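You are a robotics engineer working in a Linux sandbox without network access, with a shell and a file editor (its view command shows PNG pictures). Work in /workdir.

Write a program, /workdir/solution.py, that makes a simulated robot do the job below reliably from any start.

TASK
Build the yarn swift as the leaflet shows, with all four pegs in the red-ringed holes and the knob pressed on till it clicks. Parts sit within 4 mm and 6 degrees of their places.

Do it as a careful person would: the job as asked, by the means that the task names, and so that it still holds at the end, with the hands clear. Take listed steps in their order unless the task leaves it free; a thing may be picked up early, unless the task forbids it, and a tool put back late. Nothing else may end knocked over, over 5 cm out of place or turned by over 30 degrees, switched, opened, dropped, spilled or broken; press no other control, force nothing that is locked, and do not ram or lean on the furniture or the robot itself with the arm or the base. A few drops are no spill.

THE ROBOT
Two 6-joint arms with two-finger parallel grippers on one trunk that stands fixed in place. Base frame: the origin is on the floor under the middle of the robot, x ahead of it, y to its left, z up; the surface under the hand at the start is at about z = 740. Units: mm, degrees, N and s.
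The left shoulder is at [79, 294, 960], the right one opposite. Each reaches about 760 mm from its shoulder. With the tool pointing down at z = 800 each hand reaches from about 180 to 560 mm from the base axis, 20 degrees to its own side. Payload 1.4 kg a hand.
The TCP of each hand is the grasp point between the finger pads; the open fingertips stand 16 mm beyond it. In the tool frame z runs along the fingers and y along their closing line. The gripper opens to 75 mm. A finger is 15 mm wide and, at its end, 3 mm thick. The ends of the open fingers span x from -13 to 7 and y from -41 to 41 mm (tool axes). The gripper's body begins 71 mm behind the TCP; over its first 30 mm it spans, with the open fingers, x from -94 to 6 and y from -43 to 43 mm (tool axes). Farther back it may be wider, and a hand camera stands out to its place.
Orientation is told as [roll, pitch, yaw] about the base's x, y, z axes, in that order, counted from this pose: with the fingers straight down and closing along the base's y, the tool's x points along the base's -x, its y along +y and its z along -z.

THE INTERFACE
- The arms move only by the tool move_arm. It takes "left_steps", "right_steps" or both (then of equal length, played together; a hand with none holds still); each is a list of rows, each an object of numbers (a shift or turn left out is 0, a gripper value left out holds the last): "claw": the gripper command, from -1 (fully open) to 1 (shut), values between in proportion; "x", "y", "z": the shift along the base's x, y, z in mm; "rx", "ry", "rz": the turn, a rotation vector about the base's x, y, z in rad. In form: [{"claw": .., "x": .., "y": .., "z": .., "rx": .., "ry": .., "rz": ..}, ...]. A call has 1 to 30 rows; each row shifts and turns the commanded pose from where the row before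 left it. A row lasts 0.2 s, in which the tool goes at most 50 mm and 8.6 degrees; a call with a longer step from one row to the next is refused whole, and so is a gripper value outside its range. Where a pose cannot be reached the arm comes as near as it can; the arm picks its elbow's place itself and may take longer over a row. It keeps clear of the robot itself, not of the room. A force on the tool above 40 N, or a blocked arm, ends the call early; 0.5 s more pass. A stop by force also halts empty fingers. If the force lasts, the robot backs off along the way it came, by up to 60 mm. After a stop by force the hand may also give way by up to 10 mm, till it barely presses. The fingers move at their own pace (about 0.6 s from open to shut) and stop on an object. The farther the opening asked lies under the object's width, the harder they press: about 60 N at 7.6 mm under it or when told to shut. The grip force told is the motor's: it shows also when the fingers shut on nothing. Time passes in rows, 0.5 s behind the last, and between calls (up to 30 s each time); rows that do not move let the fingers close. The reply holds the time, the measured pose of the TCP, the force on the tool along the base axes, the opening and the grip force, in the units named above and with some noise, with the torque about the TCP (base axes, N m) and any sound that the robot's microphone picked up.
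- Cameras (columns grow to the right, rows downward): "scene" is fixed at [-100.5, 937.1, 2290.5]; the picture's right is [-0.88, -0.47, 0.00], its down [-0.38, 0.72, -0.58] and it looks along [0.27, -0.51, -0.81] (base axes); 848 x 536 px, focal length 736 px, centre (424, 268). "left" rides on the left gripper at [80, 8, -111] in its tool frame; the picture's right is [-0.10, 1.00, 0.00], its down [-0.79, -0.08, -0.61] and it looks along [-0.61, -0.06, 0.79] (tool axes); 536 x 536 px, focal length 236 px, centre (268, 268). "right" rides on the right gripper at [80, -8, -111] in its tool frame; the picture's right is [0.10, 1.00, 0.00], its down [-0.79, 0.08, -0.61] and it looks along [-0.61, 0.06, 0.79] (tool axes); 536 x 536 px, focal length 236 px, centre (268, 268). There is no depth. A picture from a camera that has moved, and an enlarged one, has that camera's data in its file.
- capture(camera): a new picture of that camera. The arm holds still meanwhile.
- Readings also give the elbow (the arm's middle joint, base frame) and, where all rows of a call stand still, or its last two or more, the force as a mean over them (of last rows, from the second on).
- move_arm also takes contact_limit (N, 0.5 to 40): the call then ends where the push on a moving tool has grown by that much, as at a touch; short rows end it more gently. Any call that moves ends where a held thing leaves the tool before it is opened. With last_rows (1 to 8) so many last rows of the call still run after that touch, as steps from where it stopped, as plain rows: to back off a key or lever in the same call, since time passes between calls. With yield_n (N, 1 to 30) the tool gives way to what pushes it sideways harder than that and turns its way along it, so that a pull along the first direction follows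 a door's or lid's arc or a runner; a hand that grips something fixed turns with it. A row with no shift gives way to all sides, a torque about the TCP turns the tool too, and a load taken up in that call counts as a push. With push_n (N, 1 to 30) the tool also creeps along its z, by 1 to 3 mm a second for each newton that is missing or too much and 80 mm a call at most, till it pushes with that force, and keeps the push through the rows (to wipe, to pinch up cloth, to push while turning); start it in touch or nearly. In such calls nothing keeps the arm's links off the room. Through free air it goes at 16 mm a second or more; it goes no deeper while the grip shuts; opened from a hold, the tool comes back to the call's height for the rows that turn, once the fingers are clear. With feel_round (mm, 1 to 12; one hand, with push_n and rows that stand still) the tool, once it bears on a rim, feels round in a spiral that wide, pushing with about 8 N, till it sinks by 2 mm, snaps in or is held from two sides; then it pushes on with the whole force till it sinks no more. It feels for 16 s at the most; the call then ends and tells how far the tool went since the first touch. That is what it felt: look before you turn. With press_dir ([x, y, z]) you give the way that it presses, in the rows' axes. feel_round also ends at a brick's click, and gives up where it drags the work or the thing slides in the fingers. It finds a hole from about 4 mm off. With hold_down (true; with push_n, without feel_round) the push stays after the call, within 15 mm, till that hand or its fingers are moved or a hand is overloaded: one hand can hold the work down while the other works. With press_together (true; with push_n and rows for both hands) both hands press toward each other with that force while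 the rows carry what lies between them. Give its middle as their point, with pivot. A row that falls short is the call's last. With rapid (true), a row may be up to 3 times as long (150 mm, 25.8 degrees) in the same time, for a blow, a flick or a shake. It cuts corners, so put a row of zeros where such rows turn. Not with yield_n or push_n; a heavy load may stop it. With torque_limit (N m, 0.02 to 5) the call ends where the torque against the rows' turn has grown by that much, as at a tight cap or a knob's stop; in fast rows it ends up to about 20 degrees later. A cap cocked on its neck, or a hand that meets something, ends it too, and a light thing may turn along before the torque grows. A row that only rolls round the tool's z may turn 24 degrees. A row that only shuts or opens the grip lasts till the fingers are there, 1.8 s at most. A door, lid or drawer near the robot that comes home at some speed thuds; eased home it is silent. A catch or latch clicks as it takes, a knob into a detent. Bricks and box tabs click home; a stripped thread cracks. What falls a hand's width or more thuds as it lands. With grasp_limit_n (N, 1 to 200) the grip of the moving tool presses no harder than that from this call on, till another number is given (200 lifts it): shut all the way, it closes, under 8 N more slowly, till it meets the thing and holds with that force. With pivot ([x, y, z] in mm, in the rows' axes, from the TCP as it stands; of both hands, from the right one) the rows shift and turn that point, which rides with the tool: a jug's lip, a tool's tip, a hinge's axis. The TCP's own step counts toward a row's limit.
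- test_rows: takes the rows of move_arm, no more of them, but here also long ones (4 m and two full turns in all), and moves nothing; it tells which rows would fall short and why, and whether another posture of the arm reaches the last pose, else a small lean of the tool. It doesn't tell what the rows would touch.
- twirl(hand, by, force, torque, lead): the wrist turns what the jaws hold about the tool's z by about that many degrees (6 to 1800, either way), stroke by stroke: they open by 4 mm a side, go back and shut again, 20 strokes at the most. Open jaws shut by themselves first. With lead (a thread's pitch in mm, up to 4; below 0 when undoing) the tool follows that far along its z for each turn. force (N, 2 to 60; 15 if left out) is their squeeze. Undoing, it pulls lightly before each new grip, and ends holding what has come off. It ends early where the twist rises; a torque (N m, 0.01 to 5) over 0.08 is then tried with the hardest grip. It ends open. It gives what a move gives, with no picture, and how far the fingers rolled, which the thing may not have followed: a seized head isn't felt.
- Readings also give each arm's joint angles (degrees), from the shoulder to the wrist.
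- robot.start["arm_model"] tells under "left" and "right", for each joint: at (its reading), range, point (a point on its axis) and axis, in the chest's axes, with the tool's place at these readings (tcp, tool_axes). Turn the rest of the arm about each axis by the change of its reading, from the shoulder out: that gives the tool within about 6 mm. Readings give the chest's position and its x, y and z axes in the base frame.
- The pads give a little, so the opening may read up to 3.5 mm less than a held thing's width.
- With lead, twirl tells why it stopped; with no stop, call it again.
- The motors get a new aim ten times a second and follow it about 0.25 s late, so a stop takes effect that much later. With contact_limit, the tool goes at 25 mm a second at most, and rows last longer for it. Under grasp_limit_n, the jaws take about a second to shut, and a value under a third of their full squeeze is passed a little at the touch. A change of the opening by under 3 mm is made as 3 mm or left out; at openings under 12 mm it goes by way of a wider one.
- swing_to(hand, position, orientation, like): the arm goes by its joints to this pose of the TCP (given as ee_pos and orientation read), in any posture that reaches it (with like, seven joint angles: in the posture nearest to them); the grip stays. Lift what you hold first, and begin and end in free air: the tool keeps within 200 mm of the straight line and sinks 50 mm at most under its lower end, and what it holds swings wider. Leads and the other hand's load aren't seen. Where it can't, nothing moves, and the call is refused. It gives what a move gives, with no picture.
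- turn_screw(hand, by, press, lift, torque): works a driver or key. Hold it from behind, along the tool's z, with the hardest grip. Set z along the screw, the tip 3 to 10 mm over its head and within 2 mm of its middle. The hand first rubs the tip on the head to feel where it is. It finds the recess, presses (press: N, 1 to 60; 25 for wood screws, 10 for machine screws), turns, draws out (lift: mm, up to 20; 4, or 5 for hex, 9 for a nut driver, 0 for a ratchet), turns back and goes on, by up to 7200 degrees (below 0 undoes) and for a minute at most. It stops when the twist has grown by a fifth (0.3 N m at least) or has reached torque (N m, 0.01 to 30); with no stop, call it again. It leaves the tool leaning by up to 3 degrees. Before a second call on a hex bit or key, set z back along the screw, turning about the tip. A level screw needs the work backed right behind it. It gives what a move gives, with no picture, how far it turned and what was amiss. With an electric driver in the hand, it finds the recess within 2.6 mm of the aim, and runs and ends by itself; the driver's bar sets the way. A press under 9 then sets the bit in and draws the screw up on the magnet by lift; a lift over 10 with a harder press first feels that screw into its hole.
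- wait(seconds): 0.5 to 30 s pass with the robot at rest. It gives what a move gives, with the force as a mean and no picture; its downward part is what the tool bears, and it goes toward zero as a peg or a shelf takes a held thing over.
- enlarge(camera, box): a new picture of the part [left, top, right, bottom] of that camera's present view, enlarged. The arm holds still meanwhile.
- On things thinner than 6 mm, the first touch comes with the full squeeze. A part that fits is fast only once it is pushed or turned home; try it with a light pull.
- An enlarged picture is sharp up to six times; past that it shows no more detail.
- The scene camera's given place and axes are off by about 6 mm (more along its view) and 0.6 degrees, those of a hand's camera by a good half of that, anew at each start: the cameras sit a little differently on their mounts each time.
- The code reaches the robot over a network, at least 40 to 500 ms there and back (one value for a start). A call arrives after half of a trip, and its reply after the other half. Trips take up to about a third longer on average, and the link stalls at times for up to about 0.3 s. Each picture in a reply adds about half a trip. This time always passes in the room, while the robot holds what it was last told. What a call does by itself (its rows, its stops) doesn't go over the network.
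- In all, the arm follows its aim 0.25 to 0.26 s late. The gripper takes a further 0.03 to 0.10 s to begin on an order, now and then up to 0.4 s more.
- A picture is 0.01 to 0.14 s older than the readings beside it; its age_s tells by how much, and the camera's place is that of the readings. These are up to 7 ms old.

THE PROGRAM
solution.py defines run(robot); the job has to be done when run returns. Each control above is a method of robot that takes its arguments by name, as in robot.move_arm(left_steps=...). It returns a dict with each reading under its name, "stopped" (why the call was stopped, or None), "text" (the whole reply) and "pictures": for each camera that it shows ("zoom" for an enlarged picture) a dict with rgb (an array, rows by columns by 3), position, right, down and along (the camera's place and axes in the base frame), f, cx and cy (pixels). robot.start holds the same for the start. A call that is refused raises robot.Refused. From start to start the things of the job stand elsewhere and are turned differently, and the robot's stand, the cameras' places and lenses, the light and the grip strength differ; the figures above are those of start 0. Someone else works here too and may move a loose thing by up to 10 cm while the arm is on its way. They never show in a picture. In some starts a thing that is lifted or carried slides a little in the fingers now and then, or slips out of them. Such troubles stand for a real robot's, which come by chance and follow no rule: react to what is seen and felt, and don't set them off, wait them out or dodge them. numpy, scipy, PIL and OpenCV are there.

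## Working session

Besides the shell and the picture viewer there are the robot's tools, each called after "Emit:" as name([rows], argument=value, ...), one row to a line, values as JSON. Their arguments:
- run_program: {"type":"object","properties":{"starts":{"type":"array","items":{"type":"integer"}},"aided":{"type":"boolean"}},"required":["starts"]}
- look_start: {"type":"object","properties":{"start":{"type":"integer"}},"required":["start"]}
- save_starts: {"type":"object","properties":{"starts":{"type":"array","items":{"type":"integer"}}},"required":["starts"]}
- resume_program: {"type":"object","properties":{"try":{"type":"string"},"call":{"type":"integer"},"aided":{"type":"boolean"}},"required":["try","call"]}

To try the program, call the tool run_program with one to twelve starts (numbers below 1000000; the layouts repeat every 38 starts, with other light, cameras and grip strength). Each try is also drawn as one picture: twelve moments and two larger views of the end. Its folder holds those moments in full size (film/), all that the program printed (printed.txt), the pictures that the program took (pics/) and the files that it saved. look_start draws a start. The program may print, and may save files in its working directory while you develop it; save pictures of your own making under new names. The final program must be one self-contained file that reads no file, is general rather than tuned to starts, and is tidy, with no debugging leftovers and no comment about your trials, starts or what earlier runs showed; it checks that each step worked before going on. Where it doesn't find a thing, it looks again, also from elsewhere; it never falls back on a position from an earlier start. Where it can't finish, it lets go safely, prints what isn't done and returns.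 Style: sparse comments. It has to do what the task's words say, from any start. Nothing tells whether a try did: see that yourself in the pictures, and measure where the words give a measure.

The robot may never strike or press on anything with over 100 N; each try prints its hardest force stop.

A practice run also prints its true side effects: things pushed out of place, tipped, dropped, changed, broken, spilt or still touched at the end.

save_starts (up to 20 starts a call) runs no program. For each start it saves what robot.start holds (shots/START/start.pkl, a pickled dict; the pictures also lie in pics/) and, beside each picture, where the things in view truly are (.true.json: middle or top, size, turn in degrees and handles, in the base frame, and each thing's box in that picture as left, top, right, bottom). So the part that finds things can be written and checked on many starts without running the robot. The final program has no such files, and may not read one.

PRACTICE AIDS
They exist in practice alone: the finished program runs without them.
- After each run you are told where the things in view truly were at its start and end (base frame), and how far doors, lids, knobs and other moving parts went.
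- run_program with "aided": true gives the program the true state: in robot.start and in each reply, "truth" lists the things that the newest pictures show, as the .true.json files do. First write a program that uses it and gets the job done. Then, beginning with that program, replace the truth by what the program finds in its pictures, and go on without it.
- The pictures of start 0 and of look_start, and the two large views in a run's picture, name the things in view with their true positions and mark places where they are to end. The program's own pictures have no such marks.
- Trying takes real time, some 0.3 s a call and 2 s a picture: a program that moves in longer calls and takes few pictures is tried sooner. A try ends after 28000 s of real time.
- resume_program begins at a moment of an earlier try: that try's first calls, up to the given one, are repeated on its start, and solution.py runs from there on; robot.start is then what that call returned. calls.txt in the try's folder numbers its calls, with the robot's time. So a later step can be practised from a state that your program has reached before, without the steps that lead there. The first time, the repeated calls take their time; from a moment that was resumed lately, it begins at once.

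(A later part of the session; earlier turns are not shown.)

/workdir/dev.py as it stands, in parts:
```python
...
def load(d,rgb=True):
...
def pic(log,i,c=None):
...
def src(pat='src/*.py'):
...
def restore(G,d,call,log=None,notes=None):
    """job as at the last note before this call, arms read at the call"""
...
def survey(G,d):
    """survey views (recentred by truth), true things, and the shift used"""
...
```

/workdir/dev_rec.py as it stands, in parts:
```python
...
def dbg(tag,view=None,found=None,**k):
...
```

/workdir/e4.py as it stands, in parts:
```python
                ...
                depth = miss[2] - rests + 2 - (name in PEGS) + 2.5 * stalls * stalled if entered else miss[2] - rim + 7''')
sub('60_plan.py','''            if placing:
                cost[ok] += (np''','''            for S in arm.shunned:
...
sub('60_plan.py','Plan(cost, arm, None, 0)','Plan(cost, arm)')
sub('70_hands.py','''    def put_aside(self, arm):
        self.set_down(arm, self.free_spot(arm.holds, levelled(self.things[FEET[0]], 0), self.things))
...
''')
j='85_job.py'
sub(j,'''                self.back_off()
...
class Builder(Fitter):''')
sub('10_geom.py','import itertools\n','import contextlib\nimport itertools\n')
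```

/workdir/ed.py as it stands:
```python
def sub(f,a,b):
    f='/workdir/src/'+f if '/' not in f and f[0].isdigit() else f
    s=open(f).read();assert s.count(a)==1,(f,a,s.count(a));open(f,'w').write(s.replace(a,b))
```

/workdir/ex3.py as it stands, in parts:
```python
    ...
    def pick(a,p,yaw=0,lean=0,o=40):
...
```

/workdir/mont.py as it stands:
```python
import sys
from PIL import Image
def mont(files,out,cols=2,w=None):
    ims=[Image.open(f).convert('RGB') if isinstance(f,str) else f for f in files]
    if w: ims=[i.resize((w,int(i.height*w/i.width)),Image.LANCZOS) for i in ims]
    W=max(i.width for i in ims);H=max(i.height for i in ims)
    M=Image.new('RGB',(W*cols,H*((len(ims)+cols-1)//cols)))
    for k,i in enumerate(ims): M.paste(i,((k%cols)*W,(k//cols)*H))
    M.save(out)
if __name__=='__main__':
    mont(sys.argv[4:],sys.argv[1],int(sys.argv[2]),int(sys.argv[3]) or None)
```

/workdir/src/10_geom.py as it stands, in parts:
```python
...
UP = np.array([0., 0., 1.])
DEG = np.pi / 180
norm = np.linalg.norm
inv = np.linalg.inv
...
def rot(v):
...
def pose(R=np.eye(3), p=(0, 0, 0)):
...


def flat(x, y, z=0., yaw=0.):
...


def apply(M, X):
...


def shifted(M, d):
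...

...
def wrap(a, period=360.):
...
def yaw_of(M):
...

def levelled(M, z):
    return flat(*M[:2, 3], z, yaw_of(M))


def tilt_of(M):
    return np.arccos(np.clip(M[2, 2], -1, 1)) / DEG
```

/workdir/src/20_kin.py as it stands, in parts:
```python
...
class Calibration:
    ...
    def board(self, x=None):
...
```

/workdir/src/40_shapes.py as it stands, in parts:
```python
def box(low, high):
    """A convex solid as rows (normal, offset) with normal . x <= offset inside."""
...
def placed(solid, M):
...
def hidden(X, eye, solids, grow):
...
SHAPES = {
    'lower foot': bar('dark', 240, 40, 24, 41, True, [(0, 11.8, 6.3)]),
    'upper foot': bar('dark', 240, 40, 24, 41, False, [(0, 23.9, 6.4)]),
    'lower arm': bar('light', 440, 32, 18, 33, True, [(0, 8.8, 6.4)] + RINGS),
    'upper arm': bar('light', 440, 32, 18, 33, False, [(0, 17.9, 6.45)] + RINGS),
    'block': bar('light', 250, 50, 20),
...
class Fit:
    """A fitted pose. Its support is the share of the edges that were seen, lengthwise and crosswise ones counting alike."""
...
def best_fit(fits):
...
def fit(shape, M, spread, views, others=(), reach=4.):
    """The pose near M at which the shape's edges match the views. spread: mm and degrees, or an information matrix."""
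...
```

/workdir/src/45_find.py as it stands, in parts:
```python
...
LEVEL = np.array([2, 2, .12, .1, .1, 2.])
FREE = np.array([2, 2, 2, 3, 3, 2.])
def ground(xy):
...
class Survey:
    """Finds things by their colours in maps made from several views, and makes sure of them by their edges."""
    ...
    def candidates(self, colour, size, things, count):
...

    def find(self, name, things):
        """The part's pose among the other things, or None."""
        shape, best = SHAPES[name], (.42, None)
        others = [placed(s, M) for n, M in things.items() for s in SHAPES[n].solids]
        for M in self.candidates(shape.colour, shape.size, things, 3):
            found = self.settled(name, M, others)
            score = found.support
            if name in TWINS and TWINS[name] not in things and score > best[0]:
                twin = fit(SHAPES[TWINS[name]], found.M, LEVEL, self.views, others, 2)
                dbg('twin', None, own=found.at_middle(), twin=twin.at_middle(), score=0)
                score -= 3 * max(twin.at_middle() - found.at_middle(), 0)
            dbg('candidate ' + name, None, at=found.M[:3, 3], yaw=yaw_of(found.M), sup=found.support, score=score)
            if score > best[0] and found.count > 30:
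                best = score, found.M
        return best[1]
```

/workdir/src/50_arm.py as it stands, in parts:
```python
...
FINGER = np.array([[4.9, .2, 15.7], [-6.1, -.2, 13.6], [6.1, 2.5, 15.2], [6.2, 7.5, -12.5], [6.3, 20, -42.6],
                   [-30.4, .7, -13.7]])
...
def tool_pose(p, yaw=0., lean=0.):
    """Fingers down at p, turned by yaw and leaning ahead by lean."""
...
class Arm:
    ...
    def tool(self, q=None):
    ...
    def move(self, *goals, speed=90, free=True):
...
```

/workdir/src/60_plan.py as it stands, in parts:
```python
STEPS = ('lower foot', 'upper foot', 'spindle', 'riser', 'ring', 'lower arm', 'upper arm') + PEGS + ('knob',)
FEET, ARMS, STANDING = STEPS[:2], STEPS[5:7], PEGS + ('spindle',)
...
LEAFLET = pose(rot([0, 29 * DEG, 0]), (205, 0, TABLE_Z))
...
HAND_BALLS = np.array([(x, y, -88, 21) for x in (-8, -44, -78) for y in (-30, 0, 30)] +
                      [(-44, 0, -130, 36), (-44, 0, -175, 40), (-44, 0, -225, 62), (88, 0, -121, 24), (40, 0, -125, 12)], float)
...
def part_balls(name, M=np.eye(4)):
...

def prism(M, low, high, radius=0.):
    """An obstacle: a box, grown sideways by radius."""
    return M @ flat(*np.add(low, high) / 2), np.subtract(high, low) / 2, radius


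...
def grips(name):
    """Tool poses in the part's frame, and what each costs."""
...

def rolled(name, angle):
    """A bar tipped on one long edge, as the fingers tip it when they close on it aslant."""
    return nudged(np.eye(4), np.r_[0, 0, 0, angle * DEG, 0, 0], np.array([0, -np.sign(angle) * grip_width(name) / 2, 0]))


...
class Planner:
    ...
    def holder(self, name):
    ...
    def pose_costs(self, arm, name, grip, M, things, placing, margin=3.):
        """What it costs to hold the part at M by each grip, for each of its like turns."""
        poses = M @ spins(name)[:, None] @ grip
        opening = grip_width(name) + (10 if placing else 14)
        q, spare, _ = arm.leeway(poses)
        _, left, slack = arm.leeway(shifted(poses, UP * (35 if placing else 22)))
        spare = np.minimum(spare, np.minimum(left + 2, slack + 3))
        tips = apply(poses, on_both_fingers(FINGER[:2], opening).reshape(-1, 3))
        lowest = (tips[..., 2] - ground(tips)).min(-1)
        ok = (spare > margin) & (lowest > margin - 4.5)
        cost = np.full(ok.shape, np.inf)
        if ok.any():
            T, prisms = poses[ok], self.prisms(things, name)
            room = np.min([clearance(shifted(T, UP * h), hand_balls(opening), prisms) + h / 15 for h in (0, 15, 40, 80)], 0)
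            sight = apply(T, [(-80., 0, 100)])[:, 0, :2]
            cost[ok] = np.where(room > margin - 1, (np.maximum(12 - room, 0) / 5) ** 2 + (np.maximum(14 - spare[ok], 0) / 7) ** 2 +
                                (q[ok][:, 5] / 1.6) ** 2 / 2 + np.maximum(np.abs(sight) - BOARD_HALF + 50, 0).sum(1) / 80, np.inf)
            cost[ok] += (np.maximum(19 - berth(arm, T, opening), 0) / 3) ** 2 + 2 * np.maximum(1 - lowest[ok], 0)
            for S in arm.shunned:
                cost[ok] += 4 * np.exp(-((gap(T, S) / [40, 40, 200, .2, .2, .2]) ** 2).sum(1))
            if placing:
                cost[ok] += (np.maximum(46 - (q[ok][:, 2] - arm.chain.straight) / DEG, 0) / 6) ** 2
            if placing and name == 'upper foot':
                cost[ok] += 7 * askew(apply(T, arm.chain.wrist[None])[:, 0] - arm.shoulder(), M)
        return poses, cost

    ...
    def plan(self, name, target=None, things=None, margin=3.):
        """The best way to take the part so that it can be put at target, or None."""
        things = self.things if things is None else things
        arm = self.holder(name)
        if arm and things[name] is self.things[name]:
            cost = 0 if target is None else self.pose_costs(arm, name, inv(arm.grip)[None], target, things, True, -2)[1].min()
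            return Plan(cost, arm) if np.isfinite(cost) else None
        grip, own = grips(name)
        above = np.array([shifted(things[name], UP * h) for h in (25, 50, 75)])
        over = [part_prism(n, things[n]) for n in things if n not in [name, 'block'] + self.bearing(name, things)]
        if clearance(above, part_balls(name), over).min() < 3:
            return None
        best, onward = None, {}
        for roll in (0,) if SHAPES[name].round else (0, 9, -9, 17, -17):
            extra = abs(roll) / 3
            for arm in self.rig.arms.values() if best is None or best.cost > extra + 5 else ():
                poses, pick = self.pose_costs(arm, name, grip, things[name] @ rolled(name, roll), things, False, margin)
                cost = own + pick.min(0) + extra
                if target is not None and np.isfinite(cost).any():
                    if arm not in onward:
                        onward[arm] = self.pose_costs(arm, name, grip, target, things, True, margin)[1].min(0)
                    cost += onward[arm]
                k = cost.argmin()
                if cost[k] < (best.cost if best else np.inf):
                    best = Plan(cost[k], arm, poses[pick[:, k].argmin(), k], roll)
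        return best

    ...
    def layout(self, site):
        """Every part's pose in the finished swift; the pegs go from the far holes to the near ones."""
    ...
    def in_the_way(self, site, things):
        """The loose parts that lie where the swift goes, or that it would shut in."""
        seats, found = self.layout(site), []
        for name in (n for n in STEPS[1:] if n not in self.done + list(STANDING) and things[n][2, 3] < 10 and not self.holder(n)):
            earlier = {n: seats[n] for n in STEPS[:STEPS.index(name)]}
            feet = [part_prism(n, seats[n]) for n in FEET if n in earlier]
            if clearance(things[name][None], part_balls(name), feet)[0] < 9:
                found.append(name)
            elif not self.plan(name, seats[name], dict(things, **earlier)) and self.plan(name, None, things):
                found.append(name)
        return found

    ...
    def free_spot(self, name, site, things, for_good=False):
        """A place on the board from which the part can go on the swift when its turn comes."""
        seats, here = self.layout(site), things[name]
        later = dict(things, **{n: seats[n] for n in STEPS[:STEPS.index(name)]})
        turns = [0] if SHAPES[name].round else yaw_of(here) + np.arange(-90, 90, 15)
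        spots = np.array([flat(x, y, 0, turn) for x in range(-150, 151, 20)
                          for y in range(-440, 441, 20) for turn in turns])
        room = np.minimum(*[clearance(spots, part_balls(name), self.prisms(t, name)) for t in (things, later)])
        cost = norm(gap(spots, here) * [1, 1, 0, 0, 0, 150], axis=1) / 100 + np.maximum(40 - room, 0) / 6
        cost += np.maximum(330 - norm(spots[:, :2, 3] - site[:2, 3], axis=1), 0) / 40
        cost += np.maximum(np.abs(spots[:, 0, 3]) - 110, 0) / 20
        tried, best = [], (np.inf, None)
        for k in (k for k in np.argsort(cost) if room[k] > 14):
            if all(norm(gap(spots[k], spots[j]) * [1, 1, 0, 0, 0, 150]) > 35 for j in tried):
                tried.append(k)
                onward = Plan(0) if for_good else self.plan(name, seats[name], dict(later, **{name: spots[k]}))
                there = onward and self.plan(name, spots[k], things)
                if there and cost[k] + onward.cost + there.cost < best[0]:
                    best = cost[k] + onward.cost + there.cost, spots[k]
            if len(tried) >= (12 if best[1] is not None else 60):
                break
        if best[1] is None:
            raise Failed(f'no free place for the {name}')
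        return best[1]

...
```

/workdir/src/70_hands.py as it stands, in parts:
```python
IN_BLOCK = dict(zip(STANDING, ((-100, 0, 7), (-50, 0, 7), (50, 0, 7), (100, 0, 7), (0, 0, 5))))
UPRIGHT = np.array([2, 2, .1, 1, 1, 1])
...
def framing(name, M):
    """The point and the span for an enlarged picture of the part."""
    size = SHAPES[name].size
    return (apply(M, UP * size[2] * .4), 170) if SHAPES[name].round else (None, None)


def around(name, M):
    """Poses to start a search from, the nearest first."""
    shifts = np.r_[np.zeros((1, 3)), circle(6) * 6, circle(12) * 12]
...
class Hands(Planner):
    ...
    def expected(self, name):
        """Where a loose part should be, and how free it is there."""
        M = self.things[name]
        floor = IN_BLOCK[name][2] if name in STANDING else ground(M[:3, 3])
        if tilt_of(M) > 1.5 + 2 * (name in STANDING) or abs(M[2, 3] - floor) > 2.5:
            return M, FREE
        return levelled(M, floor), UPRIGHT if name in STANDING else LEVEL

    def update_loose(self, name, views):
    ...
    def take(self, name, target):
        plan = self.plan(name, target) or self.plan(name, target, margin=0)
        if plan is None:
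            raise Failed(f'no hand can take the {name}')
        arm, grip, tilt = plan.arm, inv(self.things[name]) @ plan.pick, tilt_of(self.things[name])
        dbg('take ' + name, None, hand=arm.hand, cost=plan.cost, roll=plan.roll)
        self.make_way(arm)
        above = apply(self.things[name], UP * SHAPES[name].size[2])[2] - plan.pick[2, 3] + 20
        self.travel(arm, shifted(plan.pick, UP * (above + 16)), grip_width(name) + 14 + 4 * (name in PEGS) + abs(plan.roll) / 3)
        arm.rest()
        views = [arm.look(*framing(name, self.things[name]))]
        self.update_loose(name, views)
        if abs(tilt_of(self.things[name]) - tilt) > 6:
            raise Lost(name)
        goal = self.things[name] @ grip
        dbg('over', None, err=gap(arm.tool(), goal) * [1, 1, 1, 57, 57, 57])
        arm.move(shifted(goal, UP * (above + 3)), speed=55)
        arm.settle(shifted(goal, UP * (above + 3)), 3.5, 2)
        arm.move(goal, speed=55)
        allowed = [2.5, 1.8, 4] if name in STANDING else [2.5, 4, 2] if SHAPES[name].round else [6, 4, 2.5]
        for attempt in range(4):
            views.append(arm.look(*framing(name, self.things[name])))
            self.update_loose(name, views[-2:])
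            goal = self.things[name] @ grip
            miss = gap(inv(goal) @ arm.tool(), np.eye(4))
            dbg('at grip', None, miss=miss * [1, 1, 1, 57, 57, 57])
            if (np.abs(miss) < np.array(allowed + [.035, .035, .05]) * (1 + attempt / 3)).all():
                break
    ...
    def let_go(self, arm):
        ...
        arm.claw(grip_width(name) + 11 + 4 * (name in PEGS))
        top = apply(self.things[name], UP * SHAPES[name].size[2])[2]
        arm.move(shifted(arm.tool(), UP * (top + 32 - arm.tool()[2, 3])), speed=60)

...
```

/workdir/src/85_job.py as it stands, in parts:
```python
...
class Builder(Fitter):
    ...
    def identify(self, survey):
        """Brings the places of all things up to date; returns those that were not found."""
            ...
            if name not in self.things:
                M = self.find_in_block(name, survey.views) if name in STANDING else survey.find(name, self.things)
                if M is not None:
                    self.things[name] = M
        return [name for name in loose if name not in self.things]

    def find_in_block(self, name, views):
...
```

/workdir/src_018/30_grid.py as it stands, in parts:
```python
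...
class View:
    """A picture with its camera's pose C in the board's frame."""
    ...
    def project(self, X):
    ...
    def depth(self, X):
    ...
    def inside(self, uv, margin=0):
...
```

Emit:
run_program(starts=[1,3,5,8,11,14], aided=true)

```text
start 1: the program ran to its end; ended at 208 s after 87 calls; force stops 0; side effects: none; picture: runs/026_start1/film.png
truly, at the start (base frame, mm): lower swift foot middle [533.0, 19.0, 758.0], turned -112.0 degrees; upper swift foot middle [382.0, 385.0, 758.0], turned -86.0 degrees; swift spindle middle [451.0, -280.0, 795.0], turned -90.0 degrees; swift riser middle [379.0, 173.0, 761.0], turned -113.0 degrees; bearing ring middle [248.0, 249.0, 750.0], turned 99.0 degrees; lower swift arm middle [301.0, 268.0, 755.0], turned -90.0 degrees; upper swift arm middle [287.0, -297.0, 755.0], turned 80.0 degrees; swift peg middle [451.0, -180.0, 805.0], turned -90.0 degrees; swift peg middle [451.0, -230.0, 805.0], turned -90.0 degrees; swift peg middle [451.0, -330.0, 805.0], turned -90.0 degrees; swift peg middle [451.0, -380.0, 805.0], turned -90.0 degrees; swift knob middle [487.0, 188.0, 757.0], turned 97.0 degrees; peg block middle [451.0, -280.0, 756.0], turned -90.0 degrees; blue project board middle [431.0, 30.0, 743.0], turned -90.0 degrees
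truly, at the end (base frame, mm): lower swift foot middle [533.0, 19.0, 758.0], turned -112.0 degrees; upper swift foot middle [382.0, 385.0, 758.0], turned -86.0 degrees; swift spindle middle [492.0, -120.0, 790.0], turned -90.0 degrees; swift riser middle [379.0, 173.0, 761.0], turned -113.0 degrees; bearing ring middle [248.0, 249.0, 750.0], turned 99.0 degrees; lower swift arm middle [301.0, 268.0, 755.0], turned -90.0 degrees; upper swift arm middle [287.0, -297.0, 755.0], turned 80.0 degrees; swift peg middle [451.0, -180.0, 805.0], turned -90.0 degrees; swift peg middle [451.0, -230.0, 805.0], turned -90.0 degrees; swift peg middle [451.0, -330.0, 805.0], turned -90.0 degrees; swift peg middle [724.0, -305.0, 749.0], turned -43.0 degrees; swift knob middle [487.0, 188.0, 757.0], turned 97.0 degrees; peg block middle [451.0, -280.0, 756.0], turned -90.0 degrees
drop spindle from [  58. -168.   39.]
drop peg 4 from [  52. -240.   40.]
calls 88 time 207.7 cpu 33

start 3: the program ran to its end; ended at 181 s after 88 calls; force stops 0; side effects: none; picture: runs/026_start3/film.png
truly, at the start (base frame, mm): lower swift foot middle [519.0, -4.0, 758.0], turned 91.0 degrees; upper swift foot middle [565.0, 296.0, 758.0], turned -177.0 degrees; swift spindle middle [501.0, -280.0, 795.0], turned -90.0 degrees; swift riser middle [611.0, 434.0, 761.0], turned 167.0 degrees; bearing ring middle [512.0, 352.0, 750.0], turned -179.0 degrees; lower swift arm middle [329.0, 257.0, 755.0], turned -88.0 degrees; upper swift arm middle [351.0, -208.0, 755.0], turned -90.0 degrees; swift peg middle [501.0, -180.0, 805.0], turned -90.0 degrees; swift peg middle [501.0, -230.0, 805.0], turned -90.0 degrees; swift peg middle [501.0, -330.0, 805.0], turned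 -90.0 degrees; swift peg middle [501.0, -380.0, 805.0], turned -90.0 degrees; swift knob middle [574.0, 495.0, 757.0], turned -128.0 degrees; blue project board middle [481.0, 30.0, 743.0], turned -90.0 degrees; peg block middle [501.0, -280.0, 756.0], turned -90.0 degrees
truly, at the end (base frame, mm): lower swift foot middle [519.0, -4.0, 758.0], turned 91.0 degrees; upper swift foot middle [565.0, 296.0, 758.0], turned -177.0 degrees; swift spindle middle [391.0, -207.0, 752.0], turned 155.0 degrees; swift riser middle [611.0, 434.0, 761.0], turned 167.0 degrees; lower swift arm middle [329.0, 257.0, 755.0], turned -88.0 degrees; upper swift arm middle [351.0, -208.0, 755.0], turned -90.0 degrees; swift peg middle [501.0, -180.0, 805.0], turned -105.0 degrees; swift peg middle [443.0, -97.0, 755.0], turned -100.0 degrees; swift peg middle [501.0, -330.0, 805.0], turned -90.0 degrees; swift peg middle [501.0, -380.0, 805.0], turned -90.0 degrees; swift knob middle [574.0, 495.0, 757.0], turned -128.0 degrees; peg block middle [501.0, -280.0, 756.0], turned -90.0 degrees
drop spindle from [  38. -230.  139.]
drop peg 2 from [  32. -149.   38.]
calls 89 time 181.2 cpu 34

start 5: the program ran to its end; ended at 182 s after 87 calls; force stops 0; side effects: none; picture: runs/026_start5/film.png
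truly, at the start (base frame, mm): lower swift foot middle [471.0, -70.0, 758.0], turned -90.0 degrees; upper swift foot middle [551.0, 364.0, 758.0], turned 86.0 degrees; swift spindle middle [451.0, -380.0, 795.0], turned -90.0 degrees; swift riser middle [542.0, 1.0, 761.0], turned -174.0 degrees; bearing ring middle [527.0, 202.0, 750.0], turned -36.0 degrees; lower swift arm middle [301.0, 168.0, 755.0], turned -90.0 degrees; upper swift arm middle [358.0, -215.0, 755.0], turned 87.0 degrees; swift peg middle [451.0, -280.0, 805.0], turned -90.0 degrees; swift peg middle [451.0, -330.0, 805.0], turned -90.0 degrees; swift peg middle [451.0, -430.0, 805.0], turned -90.0 degrees; swift peg middle [451.0, -480.0, 805.0], turned -90.0 degrees; swift knob middle [358.0, 304.0, 757.0], turned 76.0 degrees; peg block middle [451.0, -380.0, 756.0], turned -90.0 degrees; blue project board middle [431.0, -70.0, 743.0], turned -90.0 degrees
truly, at the end (base frame, mm): lower swift foot middle [471.0, -54.0, 758.0], turned -91.0 degrees; upper swift foot middle [551.0, 364.0, 758.0], turned 86.0 degrees; swift spindle middle [636.0, -131.0, 746.0], turned 16.0 degrees; swift riser middle [542.0, 1.0, 761.0], turned -174.0 degrees; bearing ring middle [527.0, 202.0, 750.0], turned -36.0 degrees; lower swift arm middle [301.0, 168.0, 755.0], turned -90.0 degrees; upper swift arm middle [358.0, -215.0, 755.0], turned 87.0 degrees; swift peg middle [444.0, -288.0, 806.0], turned -78.0 degrees; swift peg middle [596.0, -232.0, 755.0], turned 157.0 degrees; swift peg middle [451.0, -430.0, 805.0], turned -90.0 degrees; swift peg middle [451.0, -480.0, 805.0], turned -90.0 degrees; swift knob middle [358.0, 304.0, 757.0], turned 76.0 degrees; peg block middle [451.0, -380.0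, 756.0], turned -90.0 degrees
drop spindle from [  26. -224.  138.]
drop peg 2 from [  26. -138.   39.]
calls 88 time 181.7 cpu 31

start 8: the program ran to its end; ended at 212 s after 90 calls; force stops 0; side effects: none; picture: runs/026_start8/film.png
truly, at the start (base frame, mm): lower swift foot middle [521.0, 174.0, 758.0], turned -91.0 degrees; upper swift foot middle [498.0, 425.0, 758.0], turned -165.0 degrees; swift spindle middle [451.0, -180.0, 795.0], turned -90.0 degrees; swift riser middle [520.0, 533.0, 761.0], turned -37.0 degrees; bearing ring middle [413.0, 199.0, 750.0], turned -172.0 degrees; lower swift arm middle [301.0, 368.0, 755.0], turned -90.0 degrees; upper swift arm middle [344.0, -177.0, 755.0], turned 102.0 degrees; swift peg middle [451.0, -80.0, 805.0], turned -90.0 degrees; swift peg middle [451.0, -130.0, 805.0], turned -90.0 degrees; swift peg middle [451.0, -230.0, 805.0], turned -90.0 degrees; swift peg middle [451.0, -280.0, 805.0], turned -90.0 degrees; swift knob middle [440.0, 582.0, 757.0], turned -44.0 degrees; blue project board middle [431.0, 130.0, 743.0], turned -90.0 degrees; peg block middle [451.0, -180.0, 756.0], turned -90.0 degrees
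truly, at the end (base frame, mm): lower swift foot middle [521.0, 174.0, 758.0], turned -91.0 degrees; upper swift foot middle [498.0, 425.0, 758.0], turned -165.0 degrees; swift spindle middle [699.0, -18.0, 746.0], turned -152.0 degrees; swift riser middle [520.0, 533.0, 761.0], turned -37.0 degrees; bearing ring middle [413.0, 199.0, 750.0], turned -172.0 degrees; lower swift arm middle [301.0, 368.0, 755.0], turned -90.0 degrees; upper swift arm middle [344.0, -177.0, 755.0], turned 102.0 degrees; swift peg middle [445.0, 49.0, 755.0], turned -49.0 degrees; swift peg middle [389.0, -177.0, 755.0], turned -9.0 degrees; swift peg middle [451.0, -230.0, 805.0], turned -89.0 degrees; swift peg middle [451.0, -280.0, 805.0], turned -89.0 degrees; swift knob middle [440.0, 582.0, 757.0], turned -44.0 degrees; peg block middle [450.0, -180.0, 756.0], turned -89.0 degrees
drop spindle from [  29. -278.  141.]
drop peg 1 from [ 90. -31.  84.]
calls 91 time 211.7 cpu 32

start 11: the program ran to its end; ended at 188 s after 87 calls; force stops 0; side effects: none; picture: runs/026_start11/film.png
truly, at the start (base frame, mm): lower swift foot middle [352.0, 103.0, 758.0], turned -74.0 degrees; upper swift foot middle [361.0, 378.0, 758.0], turned -83.0 degrees; swift spindle middle [401.0, -330.0, 795.0], turned -90.0 degrees; swift riser middle [473.0, 342.0, 761.0], turned 131.0 degrees; bearing ring middle [448.0, 458.0, 750.0], turned 94.0 degrees; lower swift arm middle [251.0, 218.0, 755.0], turned -90.0 degrees; upper swift arm middle [282.0, -363.0, 755.0], turned 101.0 degrees; swift peg middle [401.0, -230.0, 805.0], turned -90.0 degrees; swift peg middle [401.0, -280.0, 805.0], turned -90.0 degrees; swift peg middle [401.0, -380.0, 805.0], turned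 -90.0 degrees; swift peg middle [401.0, -430.0, 805.0], turned -90.0 degrees; swift knob middle [476.0, 63.0, 757.0], turned 168.0 degrees; blue project board middle [381.0, -20.0, 743.0], turned -90.0 degrees; peg block middle [401.0, -330.0, 756.0], turned -90.0 degrees
truly, at the end (base frame, mm): lower swift foot middle [352.0, 103.0, 758.0], turned -74.0 degrees; upper swift foot middle [361.0, 378.0, 758.0], turned -83.0 degrees; swift spindle middle [333.0, -167.0, 752.0], turned -113.0 degrees; swift riser middle [473.0, 342.0, 761.0], turned 131.0 degrees; bearing ring middle [448.0, 458.0, 750.0], turned 94.0 degrees; lower swift arm middle [251.0, 218.0, 755.0], turned -90.0 degrees; upper swift arm middle [282.0, -363.0, 755.0], turned 101.0 degrees; swift peg middle [383.0, -120.0, 798.0], turned -90.0 degrees; swift peg middle [400.0, -280.0, 805.0], turned -90.0 degrees; swift peg middle [401.0, -380.0, 805.0], turned -90.0 degrees; swift peg middle [401.0, -430.0, 805.0], turned -90.0 degrees; swift knob middle [476.0, 63.0, 757.0], turned 168.0 degrees; peg block middle [401.0, -330.0, 756.0], turned -90.0 degrees
drop spindle from [   3. -186.  137.]
drop peg 1 from [   5. -121.  130.]
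calls 88 time 187.9 cpu 33

start 14: the program ran to its end; ended at 204 s after 91 calls; force stops 0; side effects: none; picture: runs/026_start14/film.png
truly, at the start (base frame, mm): lower swift foot middle [580.0, 49.0, 758.0], turned 77.0 degrees; upper swift foot middle [426.0, 340.0, 758.0], turned -90.0 degrees; swift spindle middle [501.0, -280.0, 795.0], turned -90.0 degrees; swift riser middle [507.0, 283.0, 761.0], turned -64.0 degrees; bearing ring middle [633.0, 272.0, 750.0], turned 77.0 degrees; lower swift arm middle [351.0, 268.0, 755.0], turned -90.0 degrees; upper swift arm middle [338.0, -259.0, 755.0], turned 85.0 degrees; swift peg middle [501.0, -180.0, 805.0], turned -90.0 degrees; swift peg middle [501.0, -230.0, 805.0], turned -90.0 degrees; swift peg middle [501.0, -330.0, 805.0], turned -90.0 degrees; swift peg middle [501.0, -380.0, 805.0], turned -90.0 degrees; swift knob middle [475.0, -6.0, 757.0], turned 103.0 degrees; blue project board middle [481.0, 30.0, 743.0], turned -90.0 degrees; peg block middle [501.0, -280.0, 756.0], turned -90.0 degrees
truly, at the end (base frame, mm): lower swift foot middle [580.0, 49.0, 758.0], turned 77.0 degrees; upper swift foot middle [426.0, 340.0, 758.0], turned -90.0 degrees; swift spindle middle [436.0, -35.0, 752.0], turned 126.0 degrees; swift riser middle [507.0, 283.0, 761.0], turned -64.0 degrees; bearing ring middle [633.0, 272.0, 750.0], turned 77.0 degrees; lower swift arm middle [351.0, 268.0, 755.0], turned -90.0 degrees; upper swift arm middle [338.0, -259.0, 755.0], turned 85.0 degrees; swift peg middle [501.0, -180.0, 805.0], turned -90.0 degrees; swift peg middle [501.0, -230.0, 805.0], turned -90.0 degrees; swift peg middle [501.0, -330.0, 805.0], turned -90.0 degrees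; swift peg middle [505.0, -214.0, 773.0], turned 90.0 degrees; swift knob middle [474.0, 8.0, 757.0], turned 97.0 degrees; peg block middle [501.0, -280.0, 756.0], turned -90.0 degrees
drop spindle from [  68. -192.  146.]
drop peg 4 from [  64. -245.  136.]
calls 92 time 203.5 cpu 34
```

```bash
cd /workdir && cat > t81.py <<'E'
from dev import *
G={};exec(src('src/[0-8]*.py')+'\ndef dbg(*a,**k): pass\n',G);globals().update({k:v for k,v in G.items() if not k.startswith('__')})
def late(d,n=16):
    log,notes=load('runs/'+d);j=restore(G,d,notes[-1]['call']+1,log,notes);views=[]
    for nn in [nn for nn in notes if nn['tag']=='survey'][8:][:n]:
        if nn['view'][2] is None: continue
        c,C,info,scr=nn['view'];h=list(log[c][2]['pictures'])[0];v=View(pic(log,c),C,h);v.info=info;v.screens=scr;v.call=c;views.append(v)
    tr={}
    b=[t for t in log[0][2]['truth'] if 'board' in t['name']][0];Bt=flat(*b['centre'][:2],746,b['yaw']+90)
    L=[]
    for c in [v.call for v in views]:
        for t in log[c][2].get('truth',[]):
            if t['name'] in('swift spindle','swift peg'):
                p=apply(inv(Bt),t['centre'])
                if all(norm(p-o[1])>3 for o in L): L.append((t['name'][6:],p,t['yaw'],t['size']))
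    return j,views,L
if __name__=='__main__':
    ims=[]
    for d in sorted(glob.glob('runs/026_*')):
        j,views,L=late(d[5:])
        p=[l for l in L if l[0]=='spindle'][0][1];print(d,len(views),[(l[0],l[1].round(),l[3]) for l in L if l[1][2]<55 ])
        vs=[v for v in views if v.inside(v.project(p[None]),25)[0] and v.depth(p)>0 and not hidden(p[None],v.C[:3,3],v.screens,2)[0]]
        vs.sort(key=lambda v:norm(v.C[:3,3]-p));print(len(vs),[round(norm(v.C[:3,3]-p)) for v in vs])
        for v in (vs*3)[:3]:
            uv=v.project(p).astype(int);im=np.pad(v.rgb,((60,60),(60,60),(0,0)))[uv[1]:uv[1]+120,uv[0]:uv[0]+120]
            ims.append(Image.fromarray(cv2.resize(im,(240,240),interpolation=cv2.INTER_CUBIC)))
    mont(ims,'pics/a.png',6)
E
python t81.py
```

```text
Traceback (most recent call last):
  File "/workdir/t81.py", line 20, in <module>
    j,views,L=late(d[5:])
              ~~~~^^^^^^^
  File "/workdir/t81.py", line 4, in late
    log,notes=load('runs/'+d);j=restore(G,d,notes[-1]['call']+1,log,notes);views=[]
                                ~~~~~~~^^^^^^^^^^^^^^^^^^^^^^^^^^^^^^^^^^^
  File "/workdir/dev.py", line 49, in restore
    if h+'_ee_pos' in log[i][2]: a.read(log[i][2])
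                      ~~~^^^
IndexError: list index out of range
```

View /workdir/pics/a.png

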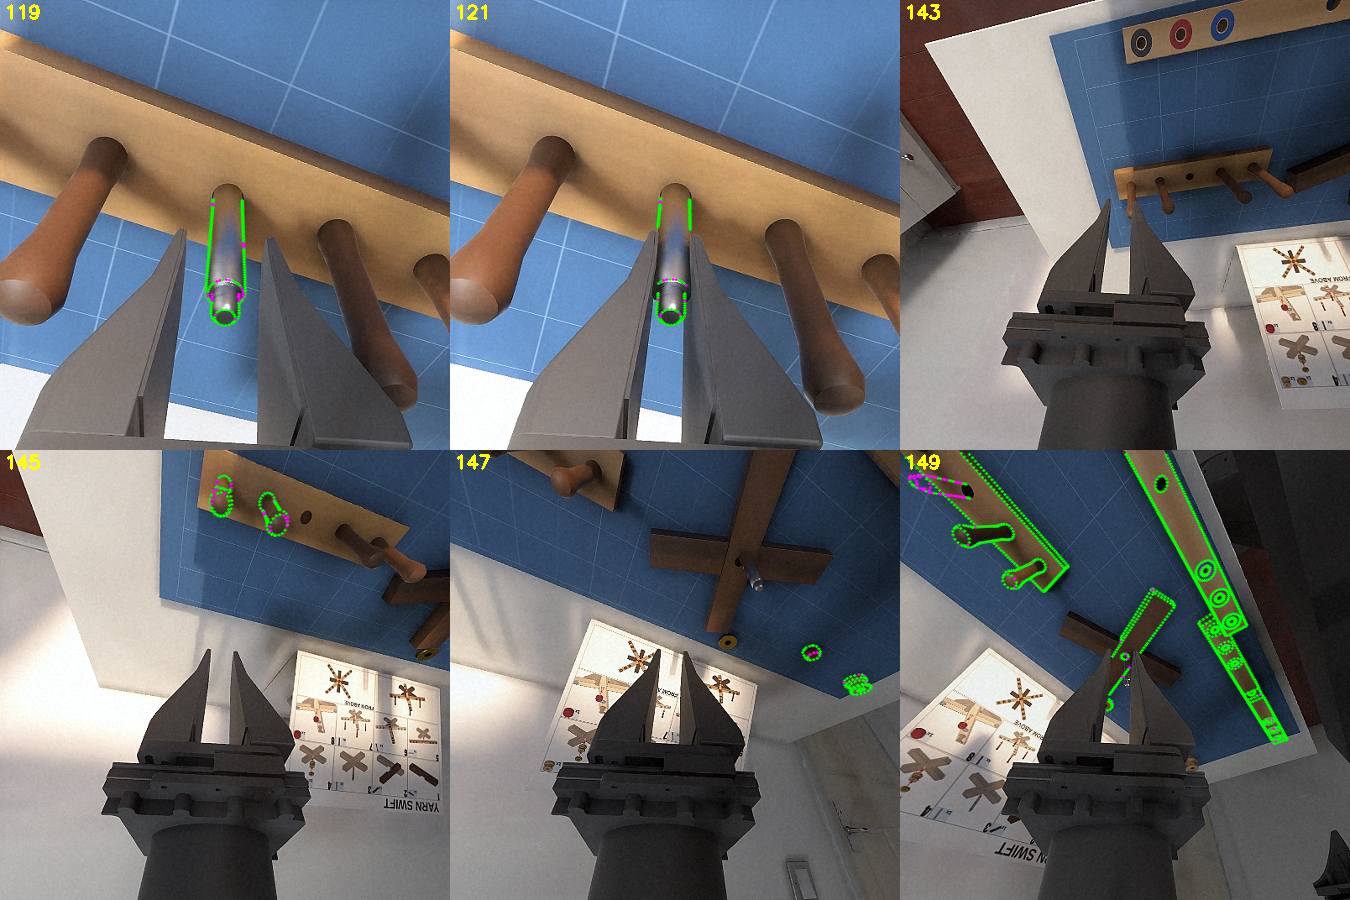

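```bash
cd /workdir && sed -i "s/notes\[-1\]\['call'\]+1/notes[-1]['call']/" t81.py && python t81.py
```

```text
runs/026_start1 16 [('spindle', array([  61., -150.,   44.]), [12.0, 12.0, 89.0]), ('peg', array([ 293., -335.,    3.]), [18.0, 18.0, 104.0])]
10 [310, 317, 370, 382, 393, 409, 427, 432, 470, 482]
runs/026_start11 16 [('spindle', array([ -48., -147.,    6.]), [12.0, 12.0, 89.0]), ('peg', array([   2., -100.,   52.]), [18.0, 18.0, 104.0])]
6 [327, 352, 363, 415, 427, 454]
runs/026_start14 16 [('spindle', array([-45., -65.,   6.]), [12.0, 12.0, 89.0]), ('peg', array([  24., -244.,   27.]), [18.0, 18.0, 104.0])]
7 [344, 375, 384, 396, 398, 428, 496]
runs/026_start3 16 [('spindle', array([ -90., -237.,    6.]), [12.0, 12.0, 89.0]), ('peg', array([ -38., -127.,    9.]), [18.0, 18.0, 104.0])]
7 [312, 348, 352, 382, 386, 411, 483]
runs/026_start5 16 [('spindle', array([205., -61.,   0.]), [12.0, 12.0, 89.0]), ('peg', array([ 165., -162.,    9.]), [18.0, 18.0, 104.0])]
9 [393, 418, 485, 504, 519, 557, 576, 584, 699]
runs/026_start8 16 [('spindle', array([ 268., -148.,    0.]), [12.0, 12.0, 89.0]), ('peg', array([ 14., -81.,   9.]), [18.0, 18.0, 104.0]), ('peg', array([ -42., -307.,    9.]), [18.0, 18.0, 104.0])]
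8 [497, 497, 509, 511, 626, 645, 697, 710]
```

View /workdir/pics/a.png

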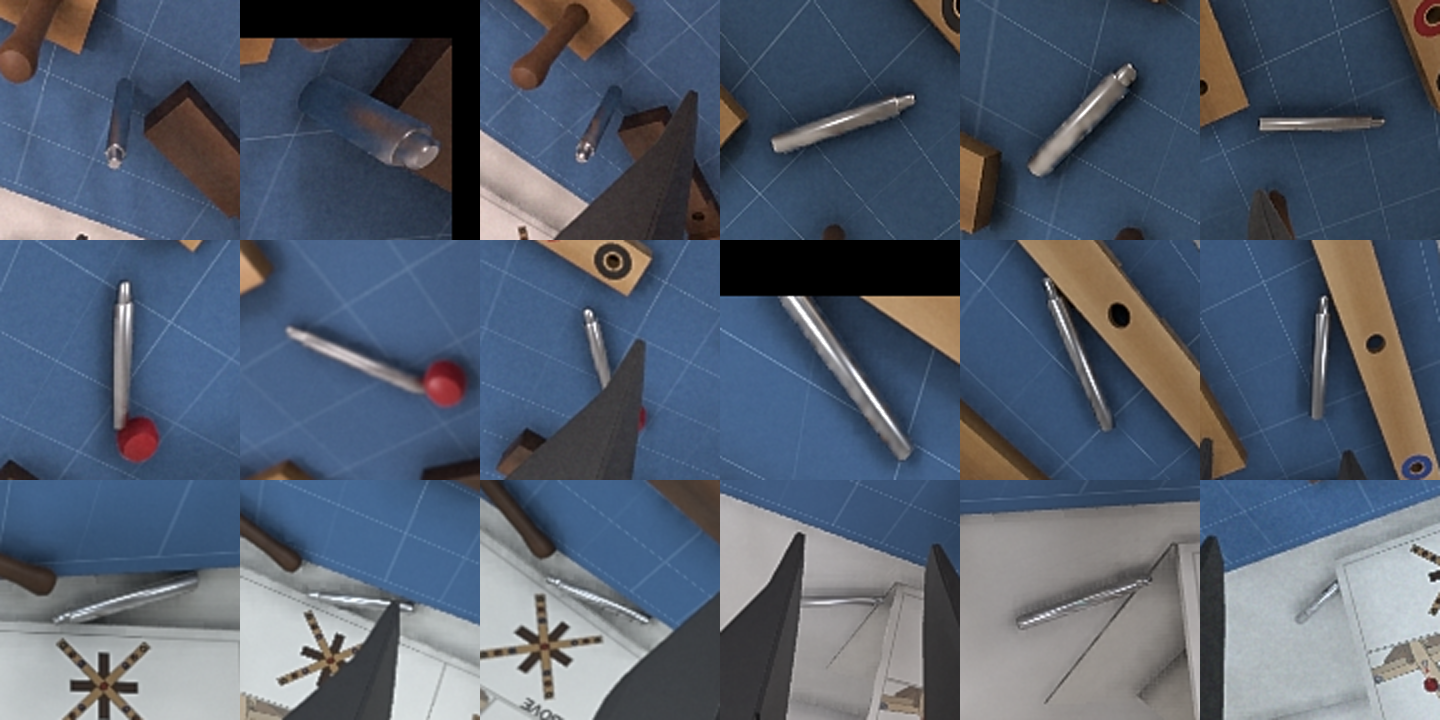

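```bash
cd /workdir && cp -r src src_026 && python - <<'E'
from ed import sub
sub('10_geom.py','''def levelled(M, z):
    return flat(*M[:2, 3], z, yaw_of(M))


def tilt_of(M):
    return np.arccos(np.clip(M[2, 2], -1, 1)) / DEG
''','''def tilt_of(M):
    return np.arccos(np.clip(M[2, 2], -1, 1)) / DEG


def fallen(M):
    return tilt_of(M) > 45


def on_its_side(M, length, height):
    """The pose of a rod that lies along the x axis of M, with its middle over M's origin."""
    return M @ pose(rot([0, 90 * DEG, 0]), (-length / 2, 0, height / 2))


def levelled(M, z):
    if fallen(M):
        return on_its_side(flat(*M[:2, 3], z, np.arctan2(M[1, 2], M[0, 2]) / DEG), 0, 0)
    return flat(*M[:2, 3], z, yaw_of(M))
''')
sub('60_plan.py','''def rolled(name, angle):''','''def fallen_grips(name):
    """The same for a rod that lies. Leaning far towards its lower end, the hand can stand it up."""
    found = []
    for lean in (46, 40, 20, 0):
        T = tool_pose((0, 0, 0), 180, lean)
        T = shifted(T, (60, 0, .5) - apply(T, FINGER[0]))
        found.append(inv(on_its_side(np.eye(4), 0, SHAPES[name].size[0])) @ T)
    return np.array(found), np.array([1, 1, .5, 0])


def rolled(name, angle):''')
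sub('60_plan.py',"        grip, own = grips(name)\n","        grip, own = fallen_grips(name) if fallen(things[name]) else grips(name)\n")
E
cat > t82.py <<'E'
from t81 import *
j,views,L=late(sys.argv[1]);print([(a.chain.low/DEG,a.chain.high/DEG) for a in j.rig.arms.values()][0])
B=inv(j.rig.cal.board());site=flat(*apply(B,(400,0,746))[:2],0,20)
j.things={'block':j.things['block'],'lower foot':site,'upper foot':site@flat(0,0,0,90)};j.done=list(FEET);seats=j.layout(site)
g,_=fallen_grips('spindle')
for a in j.rig.arms.values(): print(a.hand,j.pose_costs(a,'spindle',g,seats['spindle'],j.things,True)[1].min(0))
for x,y in ((330,-200),(420,-200),(520,-170),(300,0),(560,0),(420,220)):
    out=[]
    for yaw in range(0,360,30):
        j.things['spindle']=on_its_side(flat(*apply(B,(x,y,746))[:2],0,yaw),89,12);p=j.plan('spindle',seats['spindle']);q=j.plan('spindle')
        out.append((p.arm.hand[0]+'%.0f'%p.cost if p else '-' if q else 'X').rjust(4))
    print(x,y,''.join(out))
E
python t82.py 026_start11
```

```text
(array([-148.,  -88.,    2.,  -88.,    2., -118.]), array([173., 118., 175.,  88., 178., 118.]))
left [0.4  0.37 0.49  inf]
right [0.31 0.28  inf  inf]
330 -200    X   X  l5  l4  l2  l4   -   -  r2  r3   -   X
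420 -200    X   X   X  l5  l5   X   X   X   X   X   X   X
520 -170    X   X   X   -  r6  l4  r4  r4  r3  r3   -   X
300 0    X   X  l4  l2  l2   X   X   X   X   X   X   X
560 0    X   X   X  l3  l6  l4  r7  r7  r4  r3   X   X
420 220    X   X  l5  l2  l2  l2  l2  l2  l2  l3   X   X
```

```bash
cd /workdir && python - <<'E'
from ed import sub
sub('60_plan.py','''    found = []
    for lean in (46, 40, 20, 0):
        T = tool_pose((0, 0, 0), 180, lean)
        T = shifted(T, (60, 0, .5) - apply(T, FINGER[0]))
        found.append(inv(on_its_side(np.eye(4), 0, SHAPES[name].size[0])) @ T)
    return np.array(found), np.array([1, 1, .5, 0])
''','''    leans = np.array([45, 36, 18, 0, 18, 0])
    T = tool_pose((0, 0, 0), [180] * 4 + [0] * 2, leans)
    T = shifted(T, (60, 0, .5) - apply(T, FINGER[:1])[:, 0])
    return inv(on_its_side(np.eye(4), 0, SHAPES[name].size[0])) @ T, (leans / 25) ** 2
''')
sub('60_plan.py','''        ok = (spare > margin) & (lowest > margin - 4.5)
''','''        body = (apply(poses, HAND_BALLS[:, :3])[..., 2] - HAND_BALLS[:, 3]).min(-1)
        ok = (spare > margin) & (lowest > margin - 4.5) & (body > 12)
''')
sub('60_plan.py','''def prism(M, low''','''def top_of(name, M):
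    return part_balls(name, M)[:, 2:].sum(1).max()


def prism(M, low''')
sub('60_plan.py','''        for name in (n for n in STEPS[1:] if n not in self.done + list(STANDING) and things[n][2, 3] < 10 and not self.holder(n)):
''','''        loose = [n for n in STEPS[1:] if n not in self.done and not self.holder(n)]
        for name in (n for n in loose if things[n][2, 3] < 11 and (n not in STANDING or fallen(things[n]))):
''')
sub('60_plan.py','''        turns = [0] if SHAPES[name].round else yaw_of(here) + np.arange(-90, 90, 15)
        spots = np.array([flat(x, y, 0, turn) for x in range(-150, 151, 20)
                          for y in range(-440, 441, 20) for turn in turns])
''','''        size = SHAPES[name].size
        turns = np.arange(0, 360, 30) if fallen(here) else [0] if SHAPES[name].round else yaw_of(here) + np.arange(-90, 90, 15)
        spots = np.array([flat(x, y, 0, turn) for x in range(-150, 151, 20) for y in range(-440, 441, 20) for turn in turns])
        if fallen(here):
            spots = on_its_side(spots, size[2], size[0])
''')
sub('70_hands.py','''        floor = IN_BLOCK[name][2] if name in STANDING else ground(M[:3, 3])
        if tilt_of(M) > 1.5 + 2 * (name in STANDING) or abs(M[2, 3] - floor) > 2.5:
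            return M, FREE
        return levelled(M, floor), UPRIGHT if name in STANDING else LEVEL
''','''        floor, upright = ground(M[:3, 3]), name in STANDING and not fallen(M)
        if name in STANDING:
            floor = SHAPES[name].size[0] / 2 + floor if fallen(M) else IN_BLOCK[name][2] if M[2, 3] > 2.5 else floor
        if abs(wrap(tilt_of(M), 90)) > 1.5 + 2 * upright or abs(M[2, 3] - floor) > 2.5:
            return M, FREE
        return levelled(M, floor), UPRIGHT if upright else LEVEL
''')
sub('70_hands.py',"above = apply(self.things[name], UP * SHAPES[name].size[2])[2] - plan.pick[2, 3] + 20","above = top_of(name, self.things[name]) - plan.pick[2, 3] + 20")
sub('70_hands.py',"""        top = apply(self.things[name], UP * SHAPES[name].size[2])[2]
        arm.move(shifted(arm.tool(), UP * (top + 32 - arm.tool()[2, 3])), speed=60)""","""        arm.move(shifted(arm.tool(), UP * (top_of(name, self.things[name]) + 32 - arm.tool()[2, 3])), speed=60)""")
sub('70_hands.py',"""        allowed = [2.5, 1.8, 4] if name in STANDING else [2.5, 4, 2] if SHAPES[name].round else [6, 4, 2.5]
""","""        allowed = [2.5, 1.8, 4] if name in STANDING and not fallen(goal @ inv(grip)) else [2.5, 4, 2] if SHAPES[name].round else [6, 4, 2.5]
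""")
sub('45_find.py','''    def find(self, name, things):''','''    def find_rod(self, name, things):
        """The pose of a spindle or peg that lies or stands loose, or None."""
        shape, starts = SHAPES[name], []
        width, _, length = shape.size
        others = [placed(s, M) for n, M in things.items() for s in SHAPES[n].solids]
        for M in self.candidates(shape.colour, np.array([length, width, width * .7]), things, 4):
            starts += [(on_its_side(M @ flat(0, 0, 0, turn), length, width), LEVEL * [3, 3, 1, 1, 1, 2]) for turn in (0, 180)]
        for floor in (0, 20):
            for M in self.candidates(shape.colour, np.array([width, width, length + floor - 3]), {}, 4):
                starts.append((shifted(M, UP * floor), [3, 3, 2, 1, 1, 1]))
        fits = [fit(shape, M, spread, self.views, others, 4) for M, spread in starts]
        for found in fits:
            dbg('rod ' + name, None, at=found.M[:3, 3], tilt=tilt_of(found.M), sup=found.support, count=found.count)
        best = best_fit([Fit(None, [])] + [found for found in fits if found.count > 40])
        return best.M if best.support > .55 else None

    def find(self, name, things):''')
sub('85_job.py',"""                M = self.find_in_block(name, survey.views) if name in STANDING else survey.find(name, self.things)
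                if M is not None:
""","""                M = self.find_in_block(name, survey.views) if name in STANDING else survey.find(name, self.things)
                if M is None and name in STANDING:
                    M = survey.find_rod(name, self.things)
                if M is not None:
""")
E
python t82.py 026_start11
cat > t83.py <<'E'
from t81 import *
import t81
for d in sorted(glob.glob('runs/026_*')):
    j,views,L=late(d[5:],8);log=[]
    G['dbg']=lambda tag,v=None,f=None,**k: log.append((tag,k))
    t=time.time();miss=j.identify(Survey(views,[placed(box((0,-230,0),(10,270,310)),LEAFLET)]))
    print(d[9:],'missing',miss,'%.0fs'%(time.time()-t),'TRUE',[(l[0][0],l[1].round().tolist()) for l in L if l[1][2]<55 and abs(l[1][2]-49)>1 ])
    for nm in STANDING:
        R=[k for tag,k in log if tag=='rod '+nm];R.sort(key=lambda k:-k['sup'])
        if R: print('   ',nm,apply(j.things[nm],UP*SHAPES[nm].size[2]/2).round() if nm in j.things else None,['%.2f/%d t%.0f (%.0f %.0f %.0f)'%(k['sup'],k['count'],k['tilt'],*k['at']) for k in R[:3]])
E
python t83.py
```

```text
(array([-148.,  -88.,    2.,  -88.,    2., -118.]), array([173., 118., 175.,  88., 178., 118.]))
left [0.39 0.38  inf  inf  inf  inf]
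right [0.31 0.28  inf  inf  inf  inf]
330 -200    -   -  l4  l4  l3  l5   -  r5  r3  r4   -   -
420 -200    -   -   -  l4  l6   X   X   X   X   X   X   X
520 -170    -   -   -   -  r4  r5  r5  r5  r4  r4   -   -
300 0    X   X  l6  l4  l3   -   X   X   X   X   X   X
560 0    X   -   X  l5  l6  l5  r7  r5  r5  r5   X   -
420 220    -   -   -  l4  l4  l3  l4  l4  r3   -   -   -
start1 missing ['spindle'] 9s TRUE [('s', [61.0, -150.0, 44.0]), ('p', [293.0, -335.0, 3.0])]
    peg 4 [  20. -360.   55.] ['0.83/169 t0 (21 -360 3)', '0.81/174 t0 (20 -260 4)', '0.80/161 t0 (20 -210 3)']
    spindle None ['0.46/93 t1 (-190 206 -6)', '0.42/95 t0 (-190 221 -6)', '0.40/111 t90 (-191 -29 0)']
start11 missing ['spindle'] 9s TRUE [('s', [-48.0, -147.0, 6.0]), ('p', [2.0, -100.0, 52.0])]
    peg 1 [  21. -410.   52.] ['0.83/41 t0 (21 -410 0)', '0.81/219 t0 (2 -100 0)', '0.79/135 t0 (20 -260 3)']
    spindle None ['0.53/69 t90 (-191 437 -0)', '0.49/60 t90 (-191 349 0)', '0.48/54 t90 (-191 324 -0)']
start14 missing ['spindle'] 9s TRUE [('s', [-45.0, -65.0, 6.0]), ('p', [24.0, -244.0, 27.0])]
    peg 4 [  20. -210.   55.] ['0.81/140 t0 (20 -210 3)', '0.81/146 t0 (20 -260 3)', '0.38/108 t90 (-35 -485 3)']
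    spindle None ['0.37/191 t90 (-191 7 0)', '0.37/194 t90 (-191 -84 0)', '0.36/173 t90 (-199 225 -0)']
start3 missing ['spindle'] 9s TRUE [('s', [-90.0, -237.0, 6.0]), ('p', [-38.0, -127.0, 9.0])]
    peg 2 [  20. -360.   54.] ['0.84/138 t0 (20 -360 2)', '0.83/141 t0 (20 -210 3)', '0.82/41 t0 (20 -410 1)']
    spindle None ['0.41/161 t1 (-199 12 14)', '0.39/170 t2 (-199 13 -6)', '0.37/167 t90 (-199 -269 -0)']
start5 missing ['spindle'] 15s TRUE [('s', [205.0, -61.0, 0.0]), ('p', [165.0, -162.0, 9.0])]
    peg 1 [  22. -411.   53.] ['0.83/59 t0 (22 -411 1)', '0.78/56 t0 (22 -360 0)', '0.75/250 t90 (143 -209 9)']
    peg 2 [  22. -411.   53.] ['0.83/59 t0 (22 -411 1)', '0.78/56 t0 (22 -360 0)', '0.75/250 t90 (143 -209 9)']
    spindle None ['0.40/150 t0 (-183 294 -0)', '0.37/108 t90 (-191 -378 -0)', '0.36/93 t90 (-191 -286 0)']
start8 missing ['spindle'] 11s TRUE [('s', [268.0, -148.0, 0.0]), ('p', [14.0, -81.0, 9.0]), ('p', [-42.0, -307.0, 9.0])]
    peg 1 [  20. -410.   56.] ['0.83/169 t0 (20 -410 4)', '0.82/177 t0 (20 -360 4)', '0.76/268 t90 (52 -46 9)']
    peg 2 [  20. -410.   56.] ['0.83/170 t0 (20 -410 4)', '0.82/177 t0 (20 -360 4)', '0.76/268 t90 (52 -46 9)']
    spindle None ['0.47/144 t0 (-183 97 22)', '0.41/131 t1 (-189 -149 -5)', '0.40/132 t1 (-189 -174 -5)']
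```

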